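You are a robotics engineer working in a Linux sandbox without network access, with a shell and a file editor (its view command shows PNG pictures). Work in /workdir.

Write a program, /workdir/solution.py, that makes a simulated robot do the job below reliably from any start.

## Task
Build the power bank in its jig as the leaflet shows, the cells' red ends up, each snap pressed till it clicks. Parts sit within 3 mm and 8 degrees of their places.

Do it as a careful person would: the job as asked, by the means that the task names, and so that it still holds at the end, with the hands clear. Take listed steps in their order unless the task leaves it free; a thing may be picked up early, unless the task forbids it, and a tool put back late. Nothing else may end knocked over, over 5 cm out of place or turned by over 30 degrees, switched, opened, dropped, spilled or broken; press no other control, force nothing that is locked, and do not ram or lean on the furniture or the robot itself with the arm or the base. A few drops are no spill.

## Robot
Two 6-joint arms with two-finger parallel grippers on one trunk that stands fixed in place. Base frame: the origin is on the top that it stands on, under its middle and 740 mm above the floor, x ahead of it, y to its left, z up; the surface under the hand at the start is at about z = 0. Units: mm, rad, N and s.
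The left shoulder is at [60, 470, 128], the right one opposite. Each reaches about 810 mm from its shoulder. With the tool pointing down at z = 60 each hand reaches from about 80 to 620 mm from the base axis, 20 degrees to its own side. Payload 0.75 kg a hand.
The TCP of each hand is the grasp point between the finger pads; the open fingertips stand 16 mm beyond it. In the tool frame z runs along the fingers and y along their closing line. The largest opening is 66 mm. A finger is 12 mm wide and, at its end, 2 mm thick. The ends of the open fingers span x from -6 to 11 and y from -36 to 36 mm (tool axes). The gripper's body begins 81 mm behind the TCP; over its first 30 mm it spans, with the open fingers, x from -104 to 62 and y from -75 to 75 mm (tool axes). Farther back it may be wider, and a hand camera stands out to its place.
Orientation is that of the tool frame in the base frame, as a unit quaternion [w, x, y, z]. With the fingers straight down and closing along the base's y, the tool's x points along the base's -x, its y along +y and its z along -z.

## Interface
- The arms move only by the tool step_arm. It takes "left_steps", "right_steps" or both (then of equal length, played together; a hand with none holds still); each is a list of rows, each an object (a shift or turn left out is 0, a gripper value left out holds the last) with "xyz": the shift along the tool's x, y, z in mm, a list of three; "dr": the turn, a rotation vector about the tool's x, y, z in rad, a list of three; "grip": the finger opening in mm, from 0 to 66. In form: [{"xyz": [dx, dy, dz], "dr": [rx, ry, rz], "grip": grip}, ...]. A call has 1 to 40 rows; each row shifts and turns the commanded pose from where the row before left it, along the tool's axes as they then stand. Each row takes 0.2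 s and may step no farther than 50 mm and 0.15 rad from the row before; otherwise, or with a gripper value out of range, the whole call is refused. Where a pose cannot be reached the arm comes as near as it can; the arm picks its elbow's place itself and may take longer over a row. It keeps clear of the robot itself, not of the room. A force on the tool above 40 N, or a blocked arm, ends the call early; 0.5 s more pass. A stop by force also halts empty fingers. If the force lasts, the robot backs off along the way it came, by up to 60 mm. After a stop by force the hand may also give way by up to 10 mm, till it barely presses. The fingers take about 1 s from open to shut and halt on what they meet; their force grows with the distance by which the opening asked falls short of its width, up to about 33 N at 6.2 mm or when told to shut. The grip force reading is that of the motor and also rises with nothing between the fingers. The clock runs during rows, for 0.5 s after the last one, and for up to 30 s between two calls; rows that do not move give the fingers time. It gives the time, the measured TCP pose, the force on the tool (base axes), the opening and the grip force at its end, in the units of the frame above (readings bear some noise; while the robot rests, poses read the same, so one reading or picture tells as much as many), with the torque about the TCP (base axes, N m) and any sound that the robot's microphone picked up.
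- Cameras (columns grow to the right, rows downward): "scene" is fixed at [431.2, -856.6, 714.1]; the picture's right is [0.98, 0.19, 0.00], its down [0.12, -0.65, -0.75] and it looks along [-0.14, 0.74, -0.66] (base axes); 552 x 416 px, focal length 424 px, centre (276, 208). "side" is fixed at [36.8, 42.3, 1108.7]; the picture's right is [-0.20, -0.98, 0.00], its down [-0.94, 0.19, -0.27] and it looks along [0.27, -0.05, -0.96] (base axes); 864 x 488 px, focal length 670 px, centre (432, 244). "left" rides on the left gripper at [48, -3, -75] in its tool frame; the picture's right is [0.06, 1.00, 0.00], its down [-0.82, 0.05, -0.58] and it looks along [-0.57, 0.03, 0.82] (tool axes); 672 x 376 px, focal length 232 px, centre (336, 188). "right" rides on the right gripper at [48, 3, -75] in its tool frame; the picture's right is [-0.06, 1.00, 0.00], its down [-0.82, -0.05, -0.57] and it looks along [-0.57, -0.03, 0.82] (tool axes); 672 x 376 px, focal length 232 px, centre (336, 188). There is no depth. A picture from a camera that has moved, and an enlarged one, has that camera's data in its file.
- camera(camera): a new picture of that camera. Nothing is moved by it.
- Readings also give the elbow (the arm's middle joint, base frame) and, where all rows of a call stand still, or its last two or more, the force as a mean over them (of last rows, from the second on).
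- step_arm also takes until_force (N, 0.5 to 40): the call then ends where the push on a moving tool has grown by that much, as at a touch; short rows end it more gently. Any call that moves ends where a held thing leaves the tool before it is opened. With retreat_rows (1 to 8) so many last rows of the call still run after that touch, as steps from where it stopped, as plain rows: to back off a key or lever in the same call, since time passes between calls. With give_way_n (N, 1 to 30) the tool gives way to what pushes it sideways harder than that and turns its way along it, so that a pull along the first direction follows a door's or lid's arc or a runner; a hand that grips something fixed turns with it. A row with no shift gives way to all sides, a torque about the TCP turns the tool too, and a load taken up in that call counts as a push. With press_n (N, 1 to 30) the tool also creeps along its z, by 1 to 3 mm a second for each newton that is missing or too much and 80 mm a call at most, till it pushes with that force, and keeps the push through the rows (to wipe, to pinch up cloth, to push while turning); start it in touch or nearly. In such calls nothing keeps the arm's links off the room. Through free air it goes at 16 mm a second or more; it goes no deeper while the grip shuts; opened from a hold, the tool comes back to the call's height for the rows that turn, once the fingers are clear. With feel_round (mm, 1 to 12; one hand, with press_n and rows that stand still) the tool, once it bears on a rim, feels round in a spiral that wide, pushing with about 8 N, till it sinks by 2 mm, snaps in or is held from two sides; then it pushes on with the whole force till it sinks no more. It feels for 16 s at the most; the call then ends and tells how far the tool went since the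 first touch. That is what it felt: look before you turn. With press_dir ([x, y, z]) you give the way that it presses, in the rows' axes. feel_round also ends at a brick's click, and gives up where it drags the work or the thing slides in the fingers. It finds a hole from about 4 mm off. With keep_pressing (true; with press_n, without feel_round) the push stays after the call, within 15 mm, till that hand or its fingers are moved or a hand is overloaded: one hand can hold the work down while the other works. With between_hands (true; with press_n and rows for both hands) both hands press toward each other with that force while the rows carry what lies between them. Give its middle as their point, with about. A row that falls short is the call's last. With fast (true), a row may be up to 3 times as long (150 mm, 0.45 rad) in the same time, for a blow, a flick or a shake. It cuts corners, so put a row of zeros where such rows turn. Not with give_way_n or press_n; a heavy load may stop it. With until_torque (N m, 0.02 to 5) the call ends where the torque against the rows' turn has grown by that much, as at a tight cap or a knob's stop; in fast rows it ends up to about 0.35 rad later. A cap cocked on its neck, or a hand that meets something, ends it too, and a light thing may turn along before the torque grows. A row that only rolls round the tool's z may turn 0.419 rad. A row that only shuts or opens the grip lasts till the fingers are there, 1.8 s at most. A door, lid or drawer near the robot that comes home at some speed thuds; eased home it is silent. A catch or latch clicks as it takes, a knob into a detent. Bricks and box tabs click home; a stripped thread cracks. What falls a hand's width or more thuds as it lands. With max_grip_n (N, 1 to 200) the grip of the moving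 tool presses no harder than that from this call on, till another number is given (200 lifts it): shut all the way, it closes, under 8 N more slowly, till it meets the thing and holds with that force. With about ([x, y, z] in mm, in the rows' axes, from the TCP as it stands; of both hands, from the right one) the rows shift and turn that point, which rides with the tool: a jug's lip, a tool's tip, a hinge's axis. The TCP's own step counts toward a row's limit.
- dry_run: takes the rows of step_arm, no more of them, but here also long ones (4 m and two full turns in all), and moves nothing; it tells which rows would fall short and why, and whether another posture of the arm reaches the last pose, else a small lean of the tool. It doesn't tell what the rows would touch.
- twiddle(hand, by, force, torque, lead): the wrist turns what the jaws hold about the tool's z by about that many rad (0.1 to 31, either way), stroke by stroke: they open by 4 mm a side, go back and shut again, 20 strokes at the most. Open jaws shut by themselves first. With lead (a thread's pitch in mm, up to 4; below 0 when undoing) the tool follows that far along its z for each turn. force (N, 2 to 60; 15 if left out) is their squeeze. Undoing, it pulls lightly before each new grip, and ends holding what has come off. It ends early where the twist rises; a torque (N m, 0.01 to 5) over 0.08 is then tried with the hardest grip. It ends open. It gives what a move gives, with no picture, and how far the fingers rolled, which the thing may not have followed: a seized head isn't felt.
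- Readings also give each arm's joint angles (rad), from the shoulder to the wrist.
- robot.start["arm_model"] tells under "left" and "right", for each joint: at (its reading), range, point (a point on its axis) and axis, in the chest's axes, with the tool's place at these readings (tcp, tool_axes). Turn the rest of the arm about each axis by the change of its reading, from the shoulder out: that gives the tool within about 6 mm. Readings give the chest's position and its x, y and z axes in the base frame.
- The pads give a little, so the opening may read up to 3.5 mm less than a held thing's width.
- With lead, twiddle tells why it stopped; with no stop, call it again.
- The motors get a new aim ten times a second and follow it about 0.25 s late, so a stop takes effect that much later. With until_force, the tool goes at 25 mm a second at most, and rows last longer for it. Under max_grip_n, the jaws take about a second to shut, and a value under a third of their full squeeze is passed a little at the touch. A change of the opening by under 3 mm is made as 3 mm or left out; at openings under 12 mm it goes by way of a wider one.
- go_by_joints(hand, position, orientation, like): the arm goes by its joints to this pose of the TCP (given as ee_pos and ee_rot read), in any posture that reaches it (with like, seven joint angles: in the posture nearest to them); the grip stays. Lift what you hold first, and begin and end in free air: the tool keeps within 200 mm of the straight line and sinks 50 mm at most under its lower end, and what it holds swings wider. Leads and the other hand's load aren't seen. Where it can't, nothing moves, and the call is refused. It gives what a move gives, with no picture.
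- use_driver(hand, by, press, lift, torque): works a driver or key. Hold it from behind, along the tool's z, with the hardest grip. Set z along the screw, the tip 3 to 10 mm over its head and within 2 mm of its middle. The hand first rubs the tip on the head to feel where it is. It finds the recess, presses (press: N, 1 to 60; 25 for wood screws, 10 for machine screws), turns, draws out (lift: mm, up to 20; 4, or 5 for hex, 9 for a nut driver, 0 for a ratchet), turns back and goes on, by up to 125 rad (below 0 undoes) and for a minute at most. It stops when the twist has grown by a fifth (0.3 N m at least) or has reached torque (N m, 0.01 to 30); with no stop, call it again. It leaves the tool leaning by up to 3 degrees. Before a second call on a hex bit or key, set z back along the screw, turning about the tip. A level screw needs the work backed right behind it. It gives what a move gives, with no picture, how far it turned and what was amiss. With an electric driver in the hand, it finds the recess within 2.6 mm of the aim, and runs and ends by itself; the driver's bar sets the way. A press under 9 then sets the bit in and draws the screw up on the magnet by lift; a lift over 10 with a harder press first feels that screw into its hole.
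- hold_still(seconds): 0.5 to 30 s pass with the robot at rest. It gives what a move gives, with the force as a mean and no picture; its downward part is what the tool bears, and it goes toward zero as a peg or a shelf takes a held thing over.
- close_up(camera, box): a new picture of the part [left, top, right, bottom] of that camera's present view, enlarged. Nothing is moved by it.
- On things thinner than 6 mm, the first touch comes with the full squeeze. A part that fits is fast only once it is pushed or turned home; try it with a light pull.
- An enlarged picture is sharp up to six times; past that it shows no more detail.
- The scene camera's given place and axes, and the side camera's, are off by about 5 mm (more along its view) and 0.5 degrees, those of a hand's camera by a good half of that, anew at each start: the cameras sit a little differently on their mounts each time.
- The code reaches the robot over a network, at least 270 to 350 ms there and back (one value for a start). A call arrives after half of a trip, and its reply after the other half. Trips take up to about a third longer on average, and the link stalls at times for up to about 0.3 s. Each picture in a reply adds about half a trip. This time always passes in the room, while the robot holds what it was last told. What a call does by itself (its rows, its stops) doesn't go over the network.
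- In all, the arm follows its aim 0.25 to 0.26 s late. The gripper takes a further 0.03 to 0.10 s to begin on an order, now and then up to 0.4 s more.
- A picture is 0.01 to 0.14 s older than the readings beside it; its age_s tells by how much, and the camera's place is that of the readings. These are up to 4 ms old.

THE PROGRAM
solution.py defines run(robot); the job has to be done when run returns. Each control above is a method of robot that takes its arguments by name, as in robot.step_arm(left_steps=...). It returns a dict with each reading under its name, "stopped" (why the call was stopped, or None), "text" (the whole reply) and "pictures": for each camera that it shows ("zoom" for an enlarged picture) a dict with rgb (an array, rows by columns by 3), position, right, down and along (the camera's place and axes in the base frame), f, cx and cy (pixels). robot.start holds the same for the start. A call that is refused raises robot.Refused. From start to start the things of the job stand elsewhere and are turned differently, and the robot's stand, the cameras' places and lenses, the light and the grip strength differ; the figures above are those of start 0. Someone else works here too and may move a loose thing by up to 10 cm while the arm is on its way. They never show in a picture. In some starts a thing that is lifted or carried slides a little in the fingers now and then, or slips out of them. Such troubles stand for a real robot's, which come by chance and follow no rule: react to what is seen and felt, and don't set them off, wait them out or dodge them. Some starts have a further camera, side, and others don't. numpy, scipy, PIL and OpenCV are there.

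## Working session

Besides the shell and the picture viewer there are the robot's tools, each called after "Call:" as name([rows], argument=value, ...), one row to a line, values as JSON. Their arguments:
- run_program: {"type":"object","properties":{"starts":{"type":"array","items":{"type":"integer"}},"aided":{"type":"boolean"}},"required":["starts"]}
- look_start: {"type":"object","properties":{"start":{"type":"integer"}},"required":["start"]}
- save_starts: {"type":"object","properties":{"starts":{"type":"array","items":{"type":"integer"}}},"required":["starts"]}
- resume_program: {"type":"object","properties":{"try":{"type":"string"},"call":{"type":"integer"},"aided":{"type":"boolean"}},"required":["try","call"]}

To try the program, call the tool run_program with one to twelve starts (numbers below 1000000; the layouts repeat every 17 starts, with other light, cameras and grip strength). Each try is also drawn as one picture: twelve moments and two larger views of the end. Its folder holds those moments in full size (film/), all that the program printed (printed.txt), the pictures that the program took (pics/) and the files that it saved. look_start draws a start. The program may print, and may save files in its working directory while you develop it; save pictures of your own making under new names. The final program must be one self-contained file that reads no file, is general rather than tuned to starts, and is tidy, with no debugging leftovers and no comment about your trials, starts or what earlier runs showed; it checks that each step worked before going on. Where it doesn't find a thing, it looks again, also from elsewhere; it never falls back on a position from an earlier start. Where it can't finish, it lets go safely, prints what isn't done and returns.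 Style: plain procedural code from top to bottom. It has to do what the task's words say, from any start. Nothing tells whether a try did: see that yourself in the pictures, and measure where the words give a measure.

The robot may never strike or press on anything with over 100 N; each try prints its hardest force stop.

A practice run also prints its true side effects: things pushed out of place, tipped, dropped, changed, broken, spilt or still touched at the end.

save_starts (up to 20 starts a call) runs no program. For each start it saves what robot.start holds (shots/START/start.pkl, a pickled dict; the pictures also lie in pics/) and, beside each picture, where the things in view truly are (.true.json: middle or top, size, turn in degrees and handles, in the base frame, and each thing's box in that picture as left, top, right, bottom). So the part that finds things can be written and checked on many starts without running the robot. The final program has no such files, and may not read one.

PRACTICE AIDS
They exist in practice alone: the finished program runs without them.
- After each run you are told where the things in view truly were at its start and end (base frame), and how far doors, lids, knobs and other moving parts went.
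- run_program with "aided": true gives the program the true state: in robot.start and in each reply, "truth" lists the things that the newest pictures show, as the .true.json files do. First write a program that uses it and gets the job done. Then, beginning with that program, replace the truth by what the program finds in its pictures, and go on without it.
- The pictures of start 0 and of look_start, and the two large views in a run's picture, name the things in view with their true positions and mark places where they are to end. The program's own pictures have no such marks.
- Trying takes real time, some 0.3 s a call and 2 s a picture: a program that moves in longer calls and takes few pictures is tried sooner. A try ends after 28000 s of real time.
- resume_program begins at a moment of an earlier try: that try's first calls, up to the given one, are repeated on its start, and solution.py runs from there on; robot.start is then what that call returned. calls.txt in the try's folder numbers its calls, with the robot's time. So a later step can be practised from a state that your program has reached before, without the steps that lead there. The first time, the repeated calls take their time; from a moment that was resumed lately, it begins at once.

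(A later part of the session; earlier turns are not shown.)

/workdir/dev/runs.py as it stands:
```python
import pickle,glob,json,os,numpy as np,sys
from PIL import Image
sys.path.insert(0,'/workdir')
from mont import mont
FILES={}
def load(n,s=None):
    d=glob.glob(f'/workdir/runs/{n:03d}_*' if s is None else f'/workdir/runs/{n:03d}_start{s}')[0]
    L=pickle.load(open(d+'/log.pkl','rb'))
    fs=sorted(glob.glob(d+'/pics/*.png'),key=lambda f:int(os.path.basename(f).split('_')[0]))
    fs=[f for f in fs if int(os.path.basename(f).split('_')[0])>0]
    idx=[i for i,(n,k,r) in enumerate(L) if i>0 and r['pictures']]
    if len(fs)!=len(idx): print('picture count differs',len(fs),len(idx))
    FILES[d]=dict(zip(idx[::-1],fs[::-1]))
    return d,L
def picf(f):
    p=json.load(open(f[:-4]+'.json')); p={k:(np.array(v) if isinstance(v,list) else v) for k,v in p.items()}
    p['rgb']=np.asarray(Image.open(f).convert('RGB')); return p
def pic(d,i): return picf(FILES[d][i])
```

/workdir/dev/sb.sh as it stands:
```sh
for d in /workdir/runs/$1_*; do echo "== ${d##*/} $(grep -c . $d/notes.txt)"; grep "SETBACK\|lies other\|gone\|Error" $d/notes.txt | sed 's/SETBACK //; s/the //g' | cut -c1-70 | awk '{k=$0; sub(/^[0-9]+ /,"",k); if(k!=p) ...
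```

```bash
cd /workdir && cat src/20_shapes.py && cat dev/aim.py && cat dev/aim2.py && cat dev/m1.py
```

```text
# ---------------------------------------------------------------- the things of the job
# Each origin lies in the middle of the underside; x runs to the right of the leaflet's view from above.

TABLE, STEEL, WHITE, BLACK = (120, 155, 125), (175, 175, 172), (205, 202, 190), (28, 28, 28)
GREEN, RED, YELLOW, ORANGE = (45, 130, 62), (185, 52, 45), (200, 182, 78), (190, 100, 48)
PORT, TEAL, PAD, NAVY = (45, 60, 165), (85, 115, 125), (55, 100, 140), (20, 65, 125)
BOARD, GREY, SOOT, CARD = (36, 92, 52), (66, 66, 70), (42, 42, 42), (160, 122, 70)
SOCKETS = [(21.5 * (i - 1.5), 21.5 * (j - 0.5)) for j in range(2) for i in range(4)]
CORNERS = [(sx, sy) for sx in (-1, 1) for sy in (-1, 1)]
SIDES = (-1, 1)
ROUND = 1000
QUARTERS = (0, 90, 180, 270)


def surround(length, width, section, colour):
    """Four walls round the footprint of the spacers."""
    return [wall(0, 0, heading, length if heading % 180 else width, np.add(section, (23.5 if heading % 180 else 45, 0)), colour)
            for heading in QUARTERS]


JIG = part("jig", 2, STEEL, block(0, 0, 150, 103.8, 0, 6, STEEL, 6),
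           *[disc(65 * sx, 42 * sy, 8.6, 6, 8, STEEL) for sx, sy in CORNERS],
           *surround(88, 48, [(6.9, 6), (6.9, 14.5), (16, 14.5), (16, 6)], STEEL),
           *surround(88, 48, [(5.4, 6), (5.4, 12), (6.9, 14.45), (6.9, 6)], SOOT),
           block(0, 0, 100, 57, 6, 10, (50, 50, 50), 4), *surround(94, 51, [(2, 10), (2, 16), (5, 16), (5, 10)], SOOT),
           *surround(93, 50, [(0.5, 10), (0.5, 19.2), (1.6, 21), (1.9, 21), (2.9, 19.2), (2.9, 10)], BLACK),
           *[disc(x, y, 12, 10, 10.1, STEEL) for x, y in SOCKETS])
LOWER = part("lower spacer", 2, SOOT, block(0, 0, 90, 47, 0, 26, GREY),
             *[disc(x, y, 20.9, 26, 26.05, BLACK) for x, y in SOCKETS])
CELL = part("cell", ROUND, GREEN, disc(0, 0, 18.1, 0, 64.65, GREEN, 1), disc(0, 0, 18.2, 57.4, 61.2, (170, 60, 35)),
            disc(0, 0, 14.7, 64.65, 64.75, WHITE), disc(0, 0, 8, 64.75, 64.9, (150, 150, 148)),
            disc(0, 0, 15.5, -0.1, 0.3, (130, 130, 125)))
UPPER = part("upper spacer", 2, ORANGE, block(0, 0, 90, 47, 0, 15, ORANGE),
             *[disc(x, y, 6.2, 15, 15.05, STEEL) for x, y in SOCKETS], *[disc(39 * s, 0, 5, 15, 22, ORANGE, 1) for s in SIDES])
PLATE = part("contact plate", 2, YELLOW, block(0, 0, 88, 44, 0, 3, YELLOW),
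             *[block(0, 10.75 * s, 68, 6, 3, 3.05, (150, 148, 145)) for s in SIDES],
             *[disc(39 * s, 0, 6.6, 3, 3.05, (90, 85, 75)) for s in SIDES],
             *[rib(0, 17 * s, heading, 30, 6, 3, BLACK) for s in SIDES for heading in (0, 180)],
             *[rib(27 * s, 0, heading, 20, 6, 3, BLACK) for s in SIDES for heading in (90, 270)])
CIRCUIT = part("charging circuit", 1, BOARD, block(0, 0, 60, 40, 0, 2.2, BOARD),
               *[block(-19, 9 * s, 13.8, 7, 2.2, 14.7, (50, 85, 60)) for s in SIDES],
               *[block(-19, 9 * s, 13.8, 7, 14.7, 14.75, STEEL) for s in SIDES],
               *[block(-19, 9 * s, 12, 5.3, 14.75, 14.8, PORT) for s in SIDES],
               block(-2.4, -12.5, 8.5, 8.5, 2.2, 6.3, (72, 72, 72)),
               *[rib(13, 7, heading, 12, 16, 2.2, BLACK) for heading in (0, 180)],
               *[rib(13 + 9 * s, 7, heading, 8, 6, 2.2, BLACK) for s in SIDES for heading in (90, 270)],
               *[rib(19, -12, heading, 6, 12, 2.2, BLACK) for heading in QUARTERS])
DISPLAY = part("charge display", 1, (50, 58, 60), block(0, 0, 24, 16, 0, 11, WHITE, 1),
               block(0, 0, 22, 14, 11, 11.05, BLACK), block(7.2, -2, 3, 4, 11.05, 11.1, TEAL),
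               *[block(x, 0, 5.2, 8.6, 11.05, 11.1, (62, 80, 86), 2) for x in (-5.5, 1)])
EMITTER = part("torch emitter", ROUND, (210, 198, 85), disc(0, 0, 12, 0, 11, STEEL), disc(0, 0, 10, 11, 11.05, (210, 198, 85)))
SLEEVE = part("sleeve", 2, NAVY,
              *[prism([(a * x, s * y) for a in SIDES for x, y in ((48.2, 26.7), (49.4, 27.9), (48, 28.5))], 0, 84, NAVY) for s in SIDES],
              *[prism([(s * x, a * y) for a in SIDES for x, y in ((48.2, 26.7), (49.4, 27.9), (50, 26.5))], 0, 84, NAVY) for s in SIDES])
CAP = part("top cap", 1, SOOT, block(0, 0, 94.6, 51.6, 0, 5.5, BLACK), block(0, 0, 100, 57, 5.5, 13.5, SOOT, 2),
           *[block(-19, 9 * s, 15.2, 8.2, 13.6, 13.7, STEEL) for s in SIDES],
           *[block(-19, 9 * s, 12.4, 5.8, 13.7, 13.8, PORT) for s in SIDES],
           block(13, 7, 24, 16, 13.6, 13.7, TEAL, 2), disc(19, -12, 11, 13.6, 13.7, (210, 198, 85)),
           *[rib(36, 0, heading, 6.5, 13, 13.5, SOOT) for heading in QUARTERS])
KNOB = part("red knob", ROUND, RED, disc(0, 0, 13, 0, 7, RED))
for vivid in (CELL, UPPER, SLEEVE, KNOB):
    vivid.stress = 3 * np.eye(3) - 2.6 / 3  # at their edges a step in hue counts for more than one in brightness

TRAY = part("tray", 1, STEEL, block(0, 0, 222, 132, 0, 3, STEEL, 6), block(60, 36.3, 76, 35, 3, 12, PAD),
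            block(72.5, -37.7, 50, 30, 3, 12, PAD), block(-59.6, 36, 66, 28, 3, 12, PAD), block(-90.3, -38, 17, 11, 3, 12, PAD),
            block(-40.3, -38, 8.4, 8.4, 3, 12, PAD), block(4.8, -38, 9, 9, 3, 12, PAD))
TRAY.samples = np.vstack([piece.samples for piece in TRAY.solids[:3]])
RACK = part("rack", 2, WHITE, block(0, 0, 186, 85, 0, 19, WHITE),
            *[disc(46.7 * (i - 1.5), 23.35 * s, 19.2, 19, 19.05, (110, 108, 100)) for i in range(4) for s in SIDES])
LEAFLET = part("leaflet", 1, WHITE, solid([(211 * s, y, z) for s in SIDES for y, z in ((0, 0), (150, 259), (153, 0))], WHITE))
CARTON = part("carton", 2, CARD, block(0, 0, 220, 160, 0, 130, CARD))
ARM_BASE = part("arm base", 1, SOOT, disc(0, 0, 236, 0, 6, SOOT), disc(0, 0, 160, 6, 90, SOOT), disc(0, 0, 170, 90, 170, SOOT))
MAST = part("mast", 1, GREY, disc(0, 0, 104, 0, 45, GREY), block(0, 0, 70, 70, 45, 105, GREY),
            *[solid([(36 - 0.364 * z + 26 * sx, 26 * sy, z) for z in (low, low + 70) for sx, sy in CORNERS], GREY, 20)
              for low in range(100, 600, 70)])

# One finger, in the tool's axes with the jaws shut; the other is its mirror image.
WEDGE = [(9.5, 0, 16), (9.6, 1.5, 16), (-0.2, 0, 16), (-0.2, 1.5, 16),
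         (24.5, 7.6, -57.6), (24, 36.2, -57.6), (-28.1, 8.1, -57.6), (-24, 36.2, -57.6)]
KNUCKLE = [(16 + 10.5 * math.cos(a), y, -49 + 10.5 * math.sin(a)) for a in np.arange(12) * math.pi / 6 for y in (7, 29)]
SLIDE = [(x, y, z) for x in (-25, 22) for y in (7.5, 33) for z in (-57.6, -80)]
FINGERS = {side: shape(*[solid(np.array(points) * [1, side, 1], (30, 35, 30)) for points in (WEDGE, KNUCKLE, SLIDE)])
           for side in SIDES}
TIP, GRIP_POINT = np.array([4.6, 0, 16]), np.array([4.6, 0, 10])


def fingers(tool, opening):
    return [thing(FINGERS[side], tool @ frame(Y * side * opening / 2)) for side in SIDES]
import sys,pickle,glob,re,numpy as np,collections
from scipy.spatial.transform import Rotation as R
np.set_printoptions(precision=1,suppress=True,linewidth=200)
N={'lower':('lower',None,(0,0)),'upper':('upper','lower',(0,0)),'contact':('contact','upper',(0,0)),'charging':('charging','contact',(0,0)),'torch':('torch','charging',(19,-12)),'charge':('charge d','charging',(13,7)),'sleeve':('blue','lower',(0,0)),'top':('top cap','blue',(0,0))}
E=collections.defaultdict(list); tries=collections.defaultdict(list)
for d in sorted(sum([glob.glob('/workdir/runs/%s_*'%b) for b in sys.argv[1:]],[])):
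    L=pickle.load(open(d+'/log.pkl','rb')); T=[];cur={}
    for _,_,r in L:
        cur={**cur,**{t['name']:t for t in r.get('truth') or []}}; T.append(cur)
    part=None;n=0
    for l in open(d+'/notes.txt'):
        w=l.split()
        if len(w)>2 and w[1]=='plan': part=w[2]; hand='left' if ' left ' in l else 'right'
        if len(w)>2 and w[1]=='over':
            n+=1
            if part in N and N[part][1]:
                i=int(w[0]); a,b=[[t for k,t in T[i].items() if k.startswith(x)][0] for x in N[part][:2]]
                ox,oy=N[part][2]; e=np.array(a['centre'][:2])-b['centre'][:2]-np.array([oy,-ox]); miss=np.array([float(x) for x in re.findall(r'-?\d+\.\d*',l)[:2]])
                r=[r for _,_,r in L[:i+1] if hand+'_ee_rot' in r][-1]; q=r[hand+'_ee_rot']; M=R.from_quat(q[1:]+q[:1]).as_matrix(); x=M[:2,0]/np.linalg.norm(M[:2,0])
                if n==1: E[part].append([(e-miss)@x,(e-miss)@[-x[1],x[0]]])
        if len(w)>2 and w[1] in('down','SETBACK') and n: tries[part].append(n); n=0
    del L
for p,t in tries.items():
    e=np.array(E[p]); print(p,np.bincount(t)[1:],*(('mean',e.mean(0),'sd',e.std(0),'x:',np.sort(e[:,0])[[0,1,-2,-1]]) if len(e) else ()))
import sys,pickle,glob,re,numpy as np
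from scipy.spatial.transform import Rotation as R
np.set_printoptions(precision=1,suppress=True,linewidth=200)
key,A,B=sys.argv[1:4]
for d in sorted(sum([glob.glob('/workdir/runs/%s_*'%b) for b in sys.argv[4:]],[])):
    L=pickle.load(open(d+'/log.pkl','rb')); T=[];cur={}
    for _,_,r in L:
        cur={**cur,**{t['name']:t for t in r.get('truth') or []}}; T.append(cur)
    rel=lambda i:np.subtract(*[[t['centre'] for k,t in T[i].items() if k.startswith(x)][0] for x in (A,B)])
    part=None;n=0;hs=np.zeros(3)
    for l in open(d+'/notes.txt'):
        w=l.split()
        if len(w)>2 and w[1]=='plan': part=w[2]; hand='left' if ' left ' in l else 'right'
        if len(w)>2 and w[1]=='over' and part==key and not n:
            n=1; i=int(w[0]); miss=np.array([float(x) for x in re.findall(r'-?\d+\.\d*',l)[:3]])
            r=[r for _,_,r in L[:i+1] if hand+'_ee_rot' in r][-1]; q=r[hand+'_ee_rot']; M=R.from_quat(q[1:]+q[:1]).as_matrix()
            e=rel(i)-miss-rel(-1); print(d[-2:],e,'tool',e@M,'x dir',M[:,0],'final',rel(-1))
    del L
def main(robot):
    got=restore(robot)
    if got: scene,first=got; scene.steps=[STEPS[k] for k in scene.todo] if hasattr(scene,'todo') else STEPS[first:]
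    else:
        scene=make_scene(robot); survey(scene)
    try:
        while scene.steps:
            play(scene.arms[0],[{}]); scene.todo=[STEPS.index(s) for s in scene.steps]; steps=scene.steps; scene.steps=None; checkpoint(scene,17-len(steps)); scene.steps=steps
            do_step(scene)
        print('ALL DONE'); note('ALL DONE')
    except Setback as e: print('FAILED',e); note('FAILED',e)
    finish(scene)
```

```bash
cd /workdir && cat dev/dev.py && cat src/30_vision.py && cat src/50_eyes.py
```

```text
# ---- dev harness
import sys,pickle,time,os,traceback,io; sys.path.insert(0,'/workdir/dev')
import base
np.set_printoptions(precision=1,suppress=True,linewidth=200)
DEV=Record(robot=None,out=open('notes.txt','w'),k=0,first=0)
def _fmt(a):
    if isinstance(a,(float,np.floating)): return '%.2f'%a
    if isinstance(a,np.ndarray) and a.shape==(6,): a=np.r_[a[:3],a[3:]/DEG]
    return str(a)
def note(*a,view=None,items=()):
    tag=''
    if view is not None:
        DEV.k+=1; tag=' #%d'%DEV.k; os.makedirs('v',exist_ok=True)
        v=Record(**{**vars(view),'rgb':view.rgb.astype(np.float32),'slopes':{}}); im=(255*(v.rgb/255)**.75).astype(np.uint8)
        for it in items:
            e=expected_edges(v,it,[o for o in items if o is not it],most=500)
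            if e is None: continue
            sp=max(2.5,.6/pixel_size(v,it)); off,cl=match_edges(v,e,it.pose,sp)
            for u,o,c in zip(project(v,apply(it.pose,e.points)),off,cl):
                cv2.circle(im,(int((u[0]-.5)*8),int((u[1]-.5)*8)),8,(0,255,255) if c>.2 and abs(o)<.6*sp else (255,0,255),-1,8,3)
        cv2.imwrite('v/%d.jpg'%DEV.k,im[...,::-1])
        pickle.dump(dict(jpg=cv2.imencode('.png',view.rgb)[1],pose=view.pose,f=view.f,centre=view.centre,tool=view.tool,opening=view.opening,items=[(getattr(i.shape,'name',None),i.pose) for i in items]),open('v/%d.pkl'%DEV.k,'wb'))
    print('%d'%(len(DEV.robot.log)-1+DEV.first),*[_fmt(x) for x in a],end=tag+'\n',file=DEV.out,flush=True)
_SHARED={n:v for n,v in list(globals().items()) if isinstance(v,Record) and hasattr(v,'solids')}
class _P(pickle.Pickler):
    def persistent_id(s,o):
        if o is DEV.robot: return ('robot',)
        if isinstance(o,Record):
            for n,v in _SHARED.items():
                if v is o: return ('shape',n)
    def reducer_override(s,o):
        return (_rec,(),vars(o)) if type(o) is Record else NotImplemented
def _rec(): return Record()
import types; _m=types.ModuleType('devrec'); _m._rec=_rec; _rec.__module__='devrec'; sys.modules['devrec']=_m
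class _U(pickle.Unpickler):
    def persistent_load(s,p): return DEV.robot if p[0]=='robot' else _SHARED[p[1]]
def checkpoint(scene,k):
    key='%.1f_%.1f_%.1f'%(*scene.arms[0].reply['left_ee_pos'][:1],*scene.arms[0].reply['right_ee_pos'][:2])
    last=[r for n,kw,r in DEV.robot.log if 'left_ee_pos' in r][-1]; n=len(DEV.robot.log)-1+DEV.first
    os.makedirs('/workdir/ck',exist_ok=True)
    _P(open('/workdir/ck/%s.pkl'%_key(last),'wb')).dump((scene,k,n)); note('=== checkpoint step',k,'call',n,'t',last['t'],'cpu',round(time.process_time()))
def _key(r): return '_'.join('%.2f'%x for x in r['left_joint angles'][:2]+r['right_joint angles'][:2]+[r['chest axes'][0][1]*0])+'_%d'%r['t']
def restore(robot):
    f='/workdir/ck/%s.pkl'%_key(robot.start)
    if robot.start['t']>1:
        if not os.path.exists(f):
            import glob; c=glob.glob(f.rsplit('_',1)[0]+'_*.pkl'); f=min(c,key=lambda g:abs(int(g.rsplit('_',1)[1][:-4])-robot.start['t']))
        scene,k,DEV.first=_U(open(f,'rb')).load()
        for o,d in [(scene,dict(shunned=[],busy=None,phantoms=[]))]+[(a,dict(hold=None,width=0.,span=66.,snaps=0,bite=0.)) for a in scene.arms]:
            for n,v in d.items(): vars(o).setdefault(n,v)
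        return scene,k
def run(robot):
    DEV.robot=robot=base.Log(robot); t0=time.time()
    try: main(robot)
    except Exception: traceback.print_exc(file=DEV.out); print(traceback.format_exc()[-300:])
    finally: robot.save(); DEV.out.flush(); print('wall',round(time.time()-t0),'cpu',round(time.process_time()))

# ---------------------------------------------------------------- fitting shapes to the edges in pictures

def make_view(picture, pose, gain):
    return Record(rgb=cv2.transform(picture["rgb"], np.diag(gain)), pose=pose, f=picture["f"],
                  centre=np.array([picture["cx"], picture["cy"]]), fingers=[])


def project(view, points):
    local = apply(inverse(view.pose), points)
    return local[..., :2] / np.maximum(local[..., 2:], 1.0) * view.f + view.centre


def rays_of(view, pixels):
    return unit(np.c_[(pixels - view.centre) / view.f, np.ones(len(pixels))]) @ view.pose[:3, :3].T


def at_height(view, pixels, z):
    rays = rays_of(view, np.atleast_2d(pixels))
    return view.pose[:3, 3] + rays * ((z - view.pose[2, 3]) / np.minimum(rays[:, 2:], -0.05))


def in_picture(view, pixels, margin=3):
    return ((pixels > margin) & (pixels < np.array(view.rgb.shape[1::-1]) - margin)).all(-1)


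def pixel_size(view, item):
    return max(apply(inverse(view.pose), middle_of(item))[2], 30.0) / view.f


def cutout(view, item, margin, finest):
    """The part of a picture round a thing, with pixels not much finer than asked for (both in mm)."""
    size, pixels = pixel_size(view, item), project(view, corners_of(item))
    bounds, shrink = np.array(view.rgb.shape[1::-1]), max(1, int(finest / size))
    pad = 1.4 * margin / size + 12 * shrink
    low = np.clip(pixels.min(0) - pad, 0, bounds - 8 * shrink).astype(int)
    count = np.maximum((np.minimum(pixels.max(0) + pad, bounds) - low) // shrink, 8).astype(int)
    rgb = view.rgb[low[1]:low[1] + count[1] * shrink, low[0]:low[0] + count[0] * shrink]
    return Record(rgb=cv2.resize(rgb, count.tolist(), interpolation=cv2.INTER_AREA).astype(np.float32), pose=view.pose,
                  f=view.f / shrink, centre=(view.centre - low) / shrink, fingers=view.fingers, slopes={})


def read(image, pixels):
    grid = (pixels - 0.5).astype(np.float32)
    return cv2.remap(image, grid[..., 0], grid[..., 1], cv2.INTER_LINEAR, borderMode=cv2.BORDER_CONSTANT)


def slopes(view, blur):
    """Colour steps along columns and rows, relative to the brightness there."""
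    blur = 0.8 * 1.5 ** max(0, round(math.log(blur / 0.8, 1.5)))
    if blur not in view.slopes:
        smooth = cv2.GaussianBlur(view.rgb, (0, 0), blur)
        level = cv2.GaussianBlur(view.rgb, (0, 0), 2 * blur + 2) + 25
        gain = 2.5 * math.hypot(blur, 0.9) / 8 / level
        view.slopes[blur] = [cv2.Sobel(smooth, -1, dx, 1 - dx) * gain for dx in (1, 0)]
    return view.slopes[blur]


def expected_edges(view, item, others, most=700):
    """The edge samples of a thing that should show in a picture, with the colour step across each."""
    samples = item.shape.samples
    eye = view.pose[:3, 3]
    to_eye = apply(inverse(item.pose), eye) - samples[:, :3]
    first, second = (samples[:, 6:9] * to_eye).sum(1) > 0, (samples[:, 9:] * to_eye).sum(1) > 0
    sharp = (samples[:, 6:9] * samples[:, 9:]).sum(1) < 0.75
    samples = samples[(first != second) | (first & second & sharp)]
    samples = samples[in_picture(view, project(view, apply(item.pose, samples[:, :3])))]
    samples = samples[np.linspace(0, len(samples) - 1, min(most, len(samples))).astype(int)]
    if len(samples) < 8:
        return None
    points = apply(item.pose, samples[:, :3])
    pixels = project(view, points)
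    along = project(view, points + samples[:, 3:6] @ item.pose[:3, :3].T) - pixels
    across = unit(along[:, ::-1] * [1, -1])
    depth = norm(points - eye, axis=1)
    sides = np.vstack([pixels + 1.3 * across, pixels - 1.3 * across])
    distance, colour, owner = cast(eye, rays_of(view, sides), [item] + list(others) + view.fingers)
    distance, colour, owner = distance.reshape(2, -1), colour.reshape(2, -1, 3), owner.reshape(2, -1)
    step = (colour[0] - colour[1]) / (colour.mean(0) + 25) @ item.shape.stress
    nearer = distance < depth * (1 - 5 / view.f) - 0.5
    hidden = nearer.all(0) | (nearer & (owner != 0)).any(0)
    shows = ~hidden & (norm(step, axis=1) > 0.25) & (owner == 0).any(0)
    if shows.sum() < 8:
        return None
    return Record(points=samples[shows, :3], across=across[shows], hue=unit(step[shows]), stress=item.shape.stress,
                  weight=np.minimum(norm(along[shows], axis=1) / 4, 1) * np.minimum(norm(step[shows], axis=1), 1))


def edge_strength(view, edges, pixels, blur):
    """How well the picture shows each edge (rows) at the given pixels (columns), from 0 to 1."""
    by_column, by_row = (read(image, pixels) for image in slopes(view, blur))
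    step = (by_column * edges.across[:, None, :1] + by_row * edges.across[:, None, 1:]) @ edges.stress
    fitting = np.einsum("nkc,nc->nk", step, edges.hue.astype(np.float32))
    fitting = np.maximum(1.6 * fitting - 0.6 * norm(step, axis=2), 0)
    return fitting / (fitting + 0.25)


def coarse_search(views, item, others, reach, yaws, step):
    """Slides and turns a thing over the table; gives the pose in which its edges show best."""
    ticks = np.arange(-math.ceil(reach / step), math.ceil(reach / step) + 1) * step
    shifts = np.array([(x, y, 0) for x in ticks for y in ticks if math.hypot(x, y) <= reach + step / 2])
    views = [cutout(view, item, reach + item.shape.radius * max(np.abs(yaws)), 0.6 * step) for view in views]
    best = (0.0, item.pose)
    for yaw in yaws:
        pose, scores, total = turned(item, yaw).pose, np.zeros(len(shifts)), 3.0
        for view in views:
            edges = expected_edges(view, thing(item.shape, pose), others, most=260 if len(views) == 1 else 130)
            if edges is not None:
                pixels = project(view, apply(pose, edges.points)[:, None] + shifts)
                scores += edges.weight @ edge_strength(view, edges, pixels, 0.7 * step / pixel_size(view, item))
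                total += edges.weight.sum()
        if scores.max() / total > best[0]:
            best = (scores.max() / total, nudge(pose, np.r_[shifts[scores.argmax()], 0, 0, 0]))
    return best[1]


def match_edges(view, edges, pose, reach):
    """For each edge sample: how far across it the picture's edge lies (pixels), and how clear that is."""
    offsets = np.linspace(-reach, reach, 2 * min(math.ceil(reach), 12) + 1)
    pixels = project(view, apply(pose, edges.points))
    strength = edge_strength(view, edges, pixels[:, None] + edges.across[:, None] * offsets[:, None], reach / 8)
    peaks = np.zeros_like(strength)
    inner = strength[:, 1:-1]
    peaks[:, 1:-1] = inner * (inner >= strength[:, :-2]) * (inner > strength[:, 2:])
    best = np.clip((peaks * (1 - 0.5 * (offsets / reach) ** 2)).argmax(1), 1, len(offsets) - 2)
    rows = np.arange(len(best))
    before, at, after = (strength[rows, best + k] for k in (-1, 0, 1))
    between = np.clip((after - before) / (2 * (2 * at - before - after) + 1e-6), -0.5, 0.5)
    return offsets[best] + between * (offsets[1] - offsets[0]), peaks[rows, best]


def edge_jacobian(view, edges, pose):
    points = apply(pose, edges.points)
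    local = apply(inverse(view.pose), points)
    pull = np.c_[edges.across, -(edges.across * local[:, :2]).sum(1) / local[:, 2]] * view.f / local[:, 2:]
    pull = pull @ view.pose[:3, :3].T
    return np.c_[pull, np.cross(points - pose[:3, 3], pull)]


def fit(views, item, others, prior, reach=3.0, mean=None):
    """Refines the pose of a thing; gives the pose, the share of its edges that agree, and the covariance.

    prior holds standard deviations (or a covariance) about mean; reach is how far off the edges may be, in mm.
    """
    pose, views = item.pose, [cutout(view, item, 2 * reach, reach / 7) for view in views]
    mean = pose if mean is None else mean
    stiffness = np.diag(1 / prior ** 2) if prior.ndim == 1 else np.linalg.inv(prior)
    normal, agree, total = stiffness, 0.0, 0.0
    for stage, share in enumerate((1, 0.8, 0.55, 0.35, 0.2, 0, 0)):
        if stage in (0, 3, 5):
            expected = [expected_edges(view, thing(item.shape, pose), others) for view in views]
        found = []
        for view, edges in zip(views, expected):
            if edges is not None:
                size = pixel_size(view, item)
                span = max(share * reach / size, 0.6 / size, 2.5)
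                offset, clear = match_edges(view, edges, pose, span)
                found.append((edge_jacobian(view, edges, pose), offset, clear, edges.weight, np.full(len(clear), span)))
        if not found:
            return Record(pose=item.pose, quality=0.0, support=0.0, expected=0.0, covariance=np.linalg.inv(stiffness))
        jacobian, offset, clear, weight, span = (np.concatenate(column) for column in zip(*found))
        change, away = np.zeros(6), difference(pose, mean)
        for width in (0.6, 0.4, 0.3, 0.25):
            miss = (offset - jacobian @ change) / (width * span)
            trust = weight * clear * (clear > 0.12) / (1 + miss ** 2) ** 2 / (0.35 * span) ** 2
            normal = jacobian.T @ (jacobian * trust[:, None]) + stiffness
            change = np.linalg.solve(normal, jacobian.T @ (trust * offset) - stiffness @ away)
        pose = nudge(pose, change)
        agree = weight @ ((clear > 0.2) & (abs(offset - jacobian @ change) < 0.6 * span))
        total = weight.sum()
    return Record(pose=pose, quality=agree / (total + 1), support=agree, expected=total, covariance=np.linalg.inv(normal))


# ---------------------------------------------------------------- looking with the hand cameras

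CLEAR_SIGHT = turn(Y * -13 * DEG) @ Z  # in the tool's axes: from the camera past the fingers


def colour_gain(picture):
    """The factors that give the table its usual colour in the pictures of a camera."""
    pixels = picture["rgb"].reshape(-1, 3).astype(np.float32)
    red, green, blue = pixels.T
    table = (green > 1.08 * red) & (green > 1.03 * blue) & (green > 60)
    return np.float32(TABLE) / np.median(pixels[table if table.mean() > 0.03 else green > 60], axis=0)


def place_view(view):
    """Sets where a picture was taken from, by the present calibration of its arm."""
    arm = view.arm
    view.tool = tool_at(arm, view.joints)
    view.pose = view.tool @ arm.mount
    view.fingers = fingers(view.tool, view.opening)
    return view


def look(arm, points=None):
    """An enlarged picture from the hand's camera: of the given points, or of all that lies past the fingers."""
    size = np.array(arm.lens["rgb"].shape[1::-1])
    middle, half = size * [0.5, 0.29], size * 0.29
    if points is not None:
        whole = Record(pose=tool_of(arm) @ arm.mount, f=arm.lens["f"], centre=np.array([arm.lens["cx"], arm.lens["cy"]]))
        pixels = np.clip(project(whole, points), 0, size)
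        half = size / 2 * np.clip((np.ptp(pixels, axis=0) / size).max(), 0.2, 1)
        middle = np.clip((pixels.max(0) + pixels.min(0)) / 2, half, size - half)
    box = np.round(np.r_[middle - half, middle + half]).astype(int).tolist()
    picture = ask(arm, "close_up", camera=arm.name, box=box)["pictures"]["zoom"]
    view = make_view(picture, None, arm.gain)
    view.arm, view.joints, view.opening = arm, arm.joints, arm.opening
    return place_view(view)


def viewpoint(arm, target, distance, lean, swing=0.0, roll=0.0):
    """The tool's pose for looking at a point from the arm's own side, or from so far round it."""
    away = target - arm.points[1]
    rotation = turn(Z * (math.atan2(away[1], away[0]) + swing)) @ turn(Y * -lean) @ turn(Z * roll) @ turn(Y * 13 * DEG) @ DOWN
    return frame(target - rotation @ (CLEAR_SIGHT * distance + arm.mount[:3, 3]), rotation)
```

```bash
cd /workdir && cat dev/vis.py | head -80; cat dev/ck.py; ls runs | tail -14; ls runs/026_start78 | head -20; df -h /workdir | tail -1
```

```text
import sys,glob; sys.path.insert(0,'/workdir/dev')
from runs import *
import base
for _f in sorted(glob.glob('/workdir/src/*.py')): exec(compile(open(_f).read(),_f,'exec'))
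np.set_printoptions(precision=2,suppress=True,linewidth=200)
def V(p,pose=None): return make_view(p,base.campose(p) if pose is None else pose,np.ones(3))
def draw(view,items,others=(),gamma=.7,scale=1):
    view=Record(**{**vars(view),'rgb':view.rgb.astype(np.float32),'slopes':{}})
    im=(255*(view.rgb/255)**gamma).astype(np.uint8)
    if scale!=1: im=cv2.resize(im,None,fx=scale,fy=scale,interpolation=cv2.INTER_CUBIC)
    for it in items:
        e=expected_edges(view,it,[o for o in list(items)+list(others) if o is not it],most=1500)
        if e is None: continue
        sp=max(2.5,.6/pixel_size(view,it))
        off,cl=match_edges(view,e,it.pose,sp)
        for u,o,c in zip(project(view,apply(it.pose,e.points)),off,cl):
            cv2.circle(im,(int((u[0]*scale-.5)*8),int((u[1]*scale-.5)*8)),6,(0,255,255) if c>.2 and abs(o)<.6*sp else (255,0,255),-1,8,3)
    return im
def geom(model,obs,iters=4,reach=1.5,fixed=()):
    """obs: list of (view,pose,others). Fits each solid's bounding box."""
    obs=[(Record(**{**vars(v),'rgb':v.rgb.astype(np.float32),'slopes':{}}),p,o) for v,p,o in obs]
    S=list(model.solids); n=len(S); poses=[o[1] for o in obs]
    box0=np.array([np.r_[s.points.min(0),s.points.max(0)] for s in S]); box=box0.copy()
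    for it in range(iters):
        cur=[]
        for s,b0,b in zip(S,box0,box):
            lo,hi=b[:3],np.maximum(b[3:],b[:3]+.04)
            if b0[5]-b0[2]<.2: lo=lo.copy(); lo[2]=hi[2]-(b0[5]-b0[2])
            cur.append(solid(lo+(s.points-b0[:3])/(b0[3:]-b0[:3])*(hi-lo),s.colour,1.0))
        m=shape(*cur); sid=np.concatenate([[i]*len(s.samples) for i,s in enumerate(cur)])
        from scipy.spatial import cKDTree
        tree=cKDTree(m.samples[:,:3]); N=6*n+6*len(obs); H=np.zeros((N,N)); g=np.zeros(N)
        for k,(v,_,oth) in enumerate(obs):
            e=expected_edges(v,thing(m,poses[k]),oth,most=4000)
            if e is None: continue
            sp=max(2.5,reach*(1-.7*it/max(iters-1,1))/pixel_size(v,thing(m,poses[k])))
            off,cl=match_edges(v,e,poses[k],sp); Jp=edge_jacobian(v,e,poses[k]); i=sid[tree.query(e.points)[1]]
            pull=Jp[:,:3]@poses[k][:3,:3]; fr=np.clip((e.points-box[i,:3])/np.maximum(box[i,3:]-box[i,:3],1e-3),0,1)
            fr[(box0[i,5]-box0[i,2])<.2,2]=1
            J=np.zeros((len(i),N)); r=np.arange(len(i))
            for a in range(3): J[r,6*i+a]=pull[:,a]*(1-fr[:,a]); J[r,6*i+3+a]=pull[:,a]*fr[:,a]
            J[:,6*n+6*k:6*n+6*k+6]=Jp; w=e.weight*cl*(cl>.15)/(1+(off/(.6*sp))**2)
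            H+=J.T@(J*w[:,None]); g+=J.T@(w*off)
        pr=np.full((n,6),.3)
        for f in fixed: pr[f]=1e5
        H[np.arange(6*n),np.arange(6*n)]+=pr.ravel(); g[:6*n]-=pr.ravel()*(box-box0).ravel(); H+=1e-3*np.eye(N)
        dx=np.linalg.solve(H,g); box+=dx[:6*n].reshape(n,6); poses=[nudge(p,dx[6*n+6*k:6*n+6*k+6]) for k,p in enumerate(poses)]
    sd=np.sqrt(np.diag(np.linalg.inv(H)))[:6*n].reshape(n,6)
    for i,(b,s) in enumerate(zip(box,sd)): print(i,'c %.2f %.2f size %.2f %.2f z %.2f %.2f'%((b[0]+b[3])/2,(b[1]+b[4])/2,b[3]-b[0],b[4]-b[1],b[2],b[5]),' sd',np.round(s,1))
    return m,poses
# exec this: scene_at('025_start53', step) loads a checkpoint offline
import os; os.chdir('/tmp')
exec(open('/workdir/dev/vis.py').read())
exec(open('/workdir/dev/dev.py').read())
import re
def note(*a,**k):
    if VERBOSE: print(*[_fmt(x) for x in a])
VERBOSE=True
def scene_at(run,step):
    d=glob.glob('/workdir/runs/%s*'%run)[0]
    m=[re.match(r'(\d+) === checkpoint step (\d+) call (\d+) t ([\d.]+)',l) for l in open(d+'/notes.txt')]
    m=[x for x in m if x and int(x[2])==step][0]; n=int(m[3])
    L=pickle.load(open(d+'/log.pkl','rb')); r=[r for _,_,r in L[:n+1] if 'left_ee_pos' in r][-1]; del L
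    DEV.robot=Record()
    scene,k,_=_U(open('/workdir/ck/%s.pkl'%_key(r),'rb')).load(); scene.steps=[STEPS[k] for k in scene.todo]
    return scene
025_start61
025_start63
026_start62
026_start64
026_start65
026_start66
026_start70
026_start72
026_start73
026_start74
026_start75
026_start76
026_start77
026_start78
calls.txt
film
film.png
log.pkl
notes.txt
pics
printed.txt
solution.py
v
/dev/vda        252G  7.1G   75G   9% /
```

```bash
cd /workdir && bash dev/sb.sh 026 | cut -c1-260; for x in "75 545 582" "76 560 596" "77 630 661"; do set -- $x; echo "--- $1"; awk -v a=$2 -v b=$3 '$1>=a && $1<=b' runs/026_start$1/notes.txt | cut -c1-150; done
```

```text
== 026_start62 407
322 cell slipped out of hand; 344 fingers do not get round cell; 629 sleeve is not where it was; 
== 026_start64 392

== 026_start65 417
455 torch emitter is not where it was; 531 lies otherwise [-1.  11.9  7.5  0.6 -0.3  0.2]; 
== 026_start66 444
321 upper spacer slipped out of hand; 578 sleeve slipped out of hand; 616 sleeve is not where it was; 682 top cap has slid to fingertips; 
== 026_start70 396
89 lower spacer does not go down; 
== 026_start72 385
542 sleeve is not where it was; 
== 026_start73 483
201 cell slipped out of hand; 440 upper spacer is not where it was; 807 top cap does not go home; 
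== 026_start74 397
596 top cap has slid to fingertips; 
== 026_start75 391
579 right arm was stopped: True; 
== 026_start76 378
593 no way to move top cap; 
== 026_start77 409
306 fingers do not get round cell; 659 top cap is not in its place; 678 lies otherwise [ 0.7 -4.6  9.6 -0.2  0.1  0. ]; 
== 026_start78 417
135 cell slipped out of hand; 394 upper spacer slipped out of hand; 
--- 75
545 held sleeve 0.74 197.48 [-0.1 -0.5  0.1  0.3 -0.  -0. ] 22.21 #140
551 base 0.76 121.02 [ 0.1  0.3  1.4 -0.1 -0.5 -0.3] [ 0.  -0.5  0.2 -0.  -0.   0.3] #141
554 held sleeve 0.65 170.78 [ 0.2 -0.  -0.   0.   0.2  0.1] 21.95 #142
555 base 0.69 115.43 [ 0.   0.4 -0.3  0.  -0.1 -0.3] [-0.   0.3  0.  -0.   0.   0.2] #143
557 over [-0.1  0.5  4.1] [1.0, 2.7, -0.7]
558 sunk [-0.8 -0.  -3.5] [-1.1, -5.2, -2.3] None
561 held sleeve 0.86 151.38 [ 0.1  0.2 -0.  -0.2  0.1 -0. ] 21.97 #144
562 base 0.76 127.28 [ 0.1 -0.2 -0.1  0.1  0.  -0.3] [-0.1 -0.5  0.3  0.  -0.   0.3] #145
564 over [0.4 0.9 3.3] [0.2, 1.7, -2.0]
565 sunk [ 0.5 -0.2 -3.3] [-2.4, -2.6, -0.7] None
566 down [-0.3 -0.7  0.1] [4.0, 10.5, 0.3]
567   press 3 [ 0.1 -0.3 -0.2] [1.1, 2.1, 6.5] None None
568   press 7 [ 0.  -0.3 -0.4] [1.4, 3.9, 12.2] None None
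569   press 11 [ 0.2 -0.1 -1.4] [0.7, -0.7, 10.5] snap None
570 pressed [-0.1 -0.8 -1.2] 1
573 base 0.79 22.28 [-0.2 -1.1 -1.2 -0.1 -0.3 -0.3] [ 0.1 -0.1 -0.   0.   0.   0.2] #146
574 seated 0.92 [ 0.5 -1.3 -1.1 -0.8 -0.2  0.1] #147
575 === checkpoint step 15 call 575 t 1012.50 cpu 65
575 plan top cap right 18.57 seat [1, 0] 0 65
578 sight top cap 0.91 0.99 [ 2.1 -2.   1.6 -0.4  0.3 -0. ] #148
578 flips [246.5 124.2 124.2  22.6]
579 SETBACK the right arm was stopped: True
--- 76
563 base 0.76 119.56 [-0.1 -0.   1.9 -0.3 -0.9  0.2] [ 0.1  0.6  0.4 -0.   0.1 -0.1] #138
566 held sleeve 0.64 189.13 [-0.1  0.2  0.  -0.2 -0.  -0.1] 21.72 #139
567 base 0.76 133.46 [-0.1 -0.7 -0.3  0.  -0.1 -0. ] [ 0.1  0.7  0.3 -0.   0.1 -0. ] #140
569 over [0.6 0.4 2.7] [1.9, 4.1, -1.0]
570 sunk [ 0.5 -0.1 -2.4] [0.4, 1.5, 2.4] None
573 held sleeve 0.83 168.01 [ 0.4  0.2 -0.1 -0.2  0.5  0.3] 21.79 #141
574 base 0.70 116.45 [-0.  -0.2 -0.9  0.3 -0.1 -0. ] [ 0.   0.3  0.2 -0.   0.   0.1] #142
581 over [0.3 1.1 3.9] [-0.2, 0.7, -2.0]
582 sunk [-0.3 -0.2 -3.5] [0.6, 2.1, 1.7] None
583 down [ 0.3 -0.2  0.8] [4.7, 9.0, 1.1]
584   press 3 [-0.3  0.1 -0.3] [-0.1, -2.1, 5.0] None None
585   press 7 [-0.6  0.2 -1.1] [2.3, 3.9, 14.3] None None
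586   press 11 [-0.7 -0.  -1.3] [3.1, 2.6, 16.7] None None
587   press 15 [-0.2 -0.1 -2.2] [4.9, 4.4, 19.4] snap None
588 pressed [ 0.3 -0.5 -1.3] 1
591 base 0.93 24.98 [ 1.6 -1.1 -0.  -0.1  0.4 -0. ] [-1.5 -0.   0.1 -0.   0.  -0.1] #143
592 seated 0.83 [ 0.3 -2.3 -2.2 -2.1  0.1 -0.1] #144
593 === checkpoint step 15 call 593 t 1081.10 cpu 63
593 SETBACK no way to move the top cap
--- 77
632 sight top cap 0.76 0.83 [-0.5 -0.9  1.9  0.   0.2 -0.4] #161
636 touch [-0.4 -0.1  1.2] [-2.1, -5.1, 1.1]
637   press 3 [-0.   0.  -0.2] [-1.4, -2.1, 4.1] None None
638   press 7 [-0.4 -0.1 -0.5] [2.0, 3.2, 12.5] None None
639   press 11 [-0.9 -0.6 -0.7] [3.8, 6.8, 17.2] None None
640   press 15 [-0.9 -0.9 -1.5] [3.1, 8.2, 17.4] snap None
644 base 0.61 71.48 [-0.1 -0.9  0.4  0.1  0.1  0.1] [-0.4  0.2 -0.   0.1 -0.1  0.1] #162
645 seated 0.86 [-0.2 -0.6  0.3  0.2 -0.1 -0.4] #163
646 === checkpoint step 16 call 646 t 1123.20 cpu 83
646 plan red knob right 20.37 seat [13, 11] 1 86
649 sight red knob 0.80 0.95 [ 1.2 -1.5  0.6  0.4 -0.1 -0.1] #164
649 flips [28.9 28.9]
651 sight red knob 0.81 0.93 [ 0.1 -0.4  0.5  0.1 -0.2 -0.7] #165
653 gripped 12.30 13 [-0.2 -1.1  0.4] 33.10
655 held red knob 0.93 34.39 [-0.1 -0.2 -0.6  0.1  0.  -0. ] 3.41 #166
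655 plan red knob right 18.53 seat [11] 0 86
657 held red knob 0.92 33.89 [ 0.  -0.  -0.1  0.   0.  -0. ] 4.01 #167
659 base 0.15 31.86 [-0.9 -0.5  1.   0.  -0.2  0.2] [-0.4 -0.7 -0.1  0.  -0.   0.1] #168
659 SETBACK the top cap is not in its place
660 plan red knob right 18.64 seat [11] 0 87
```

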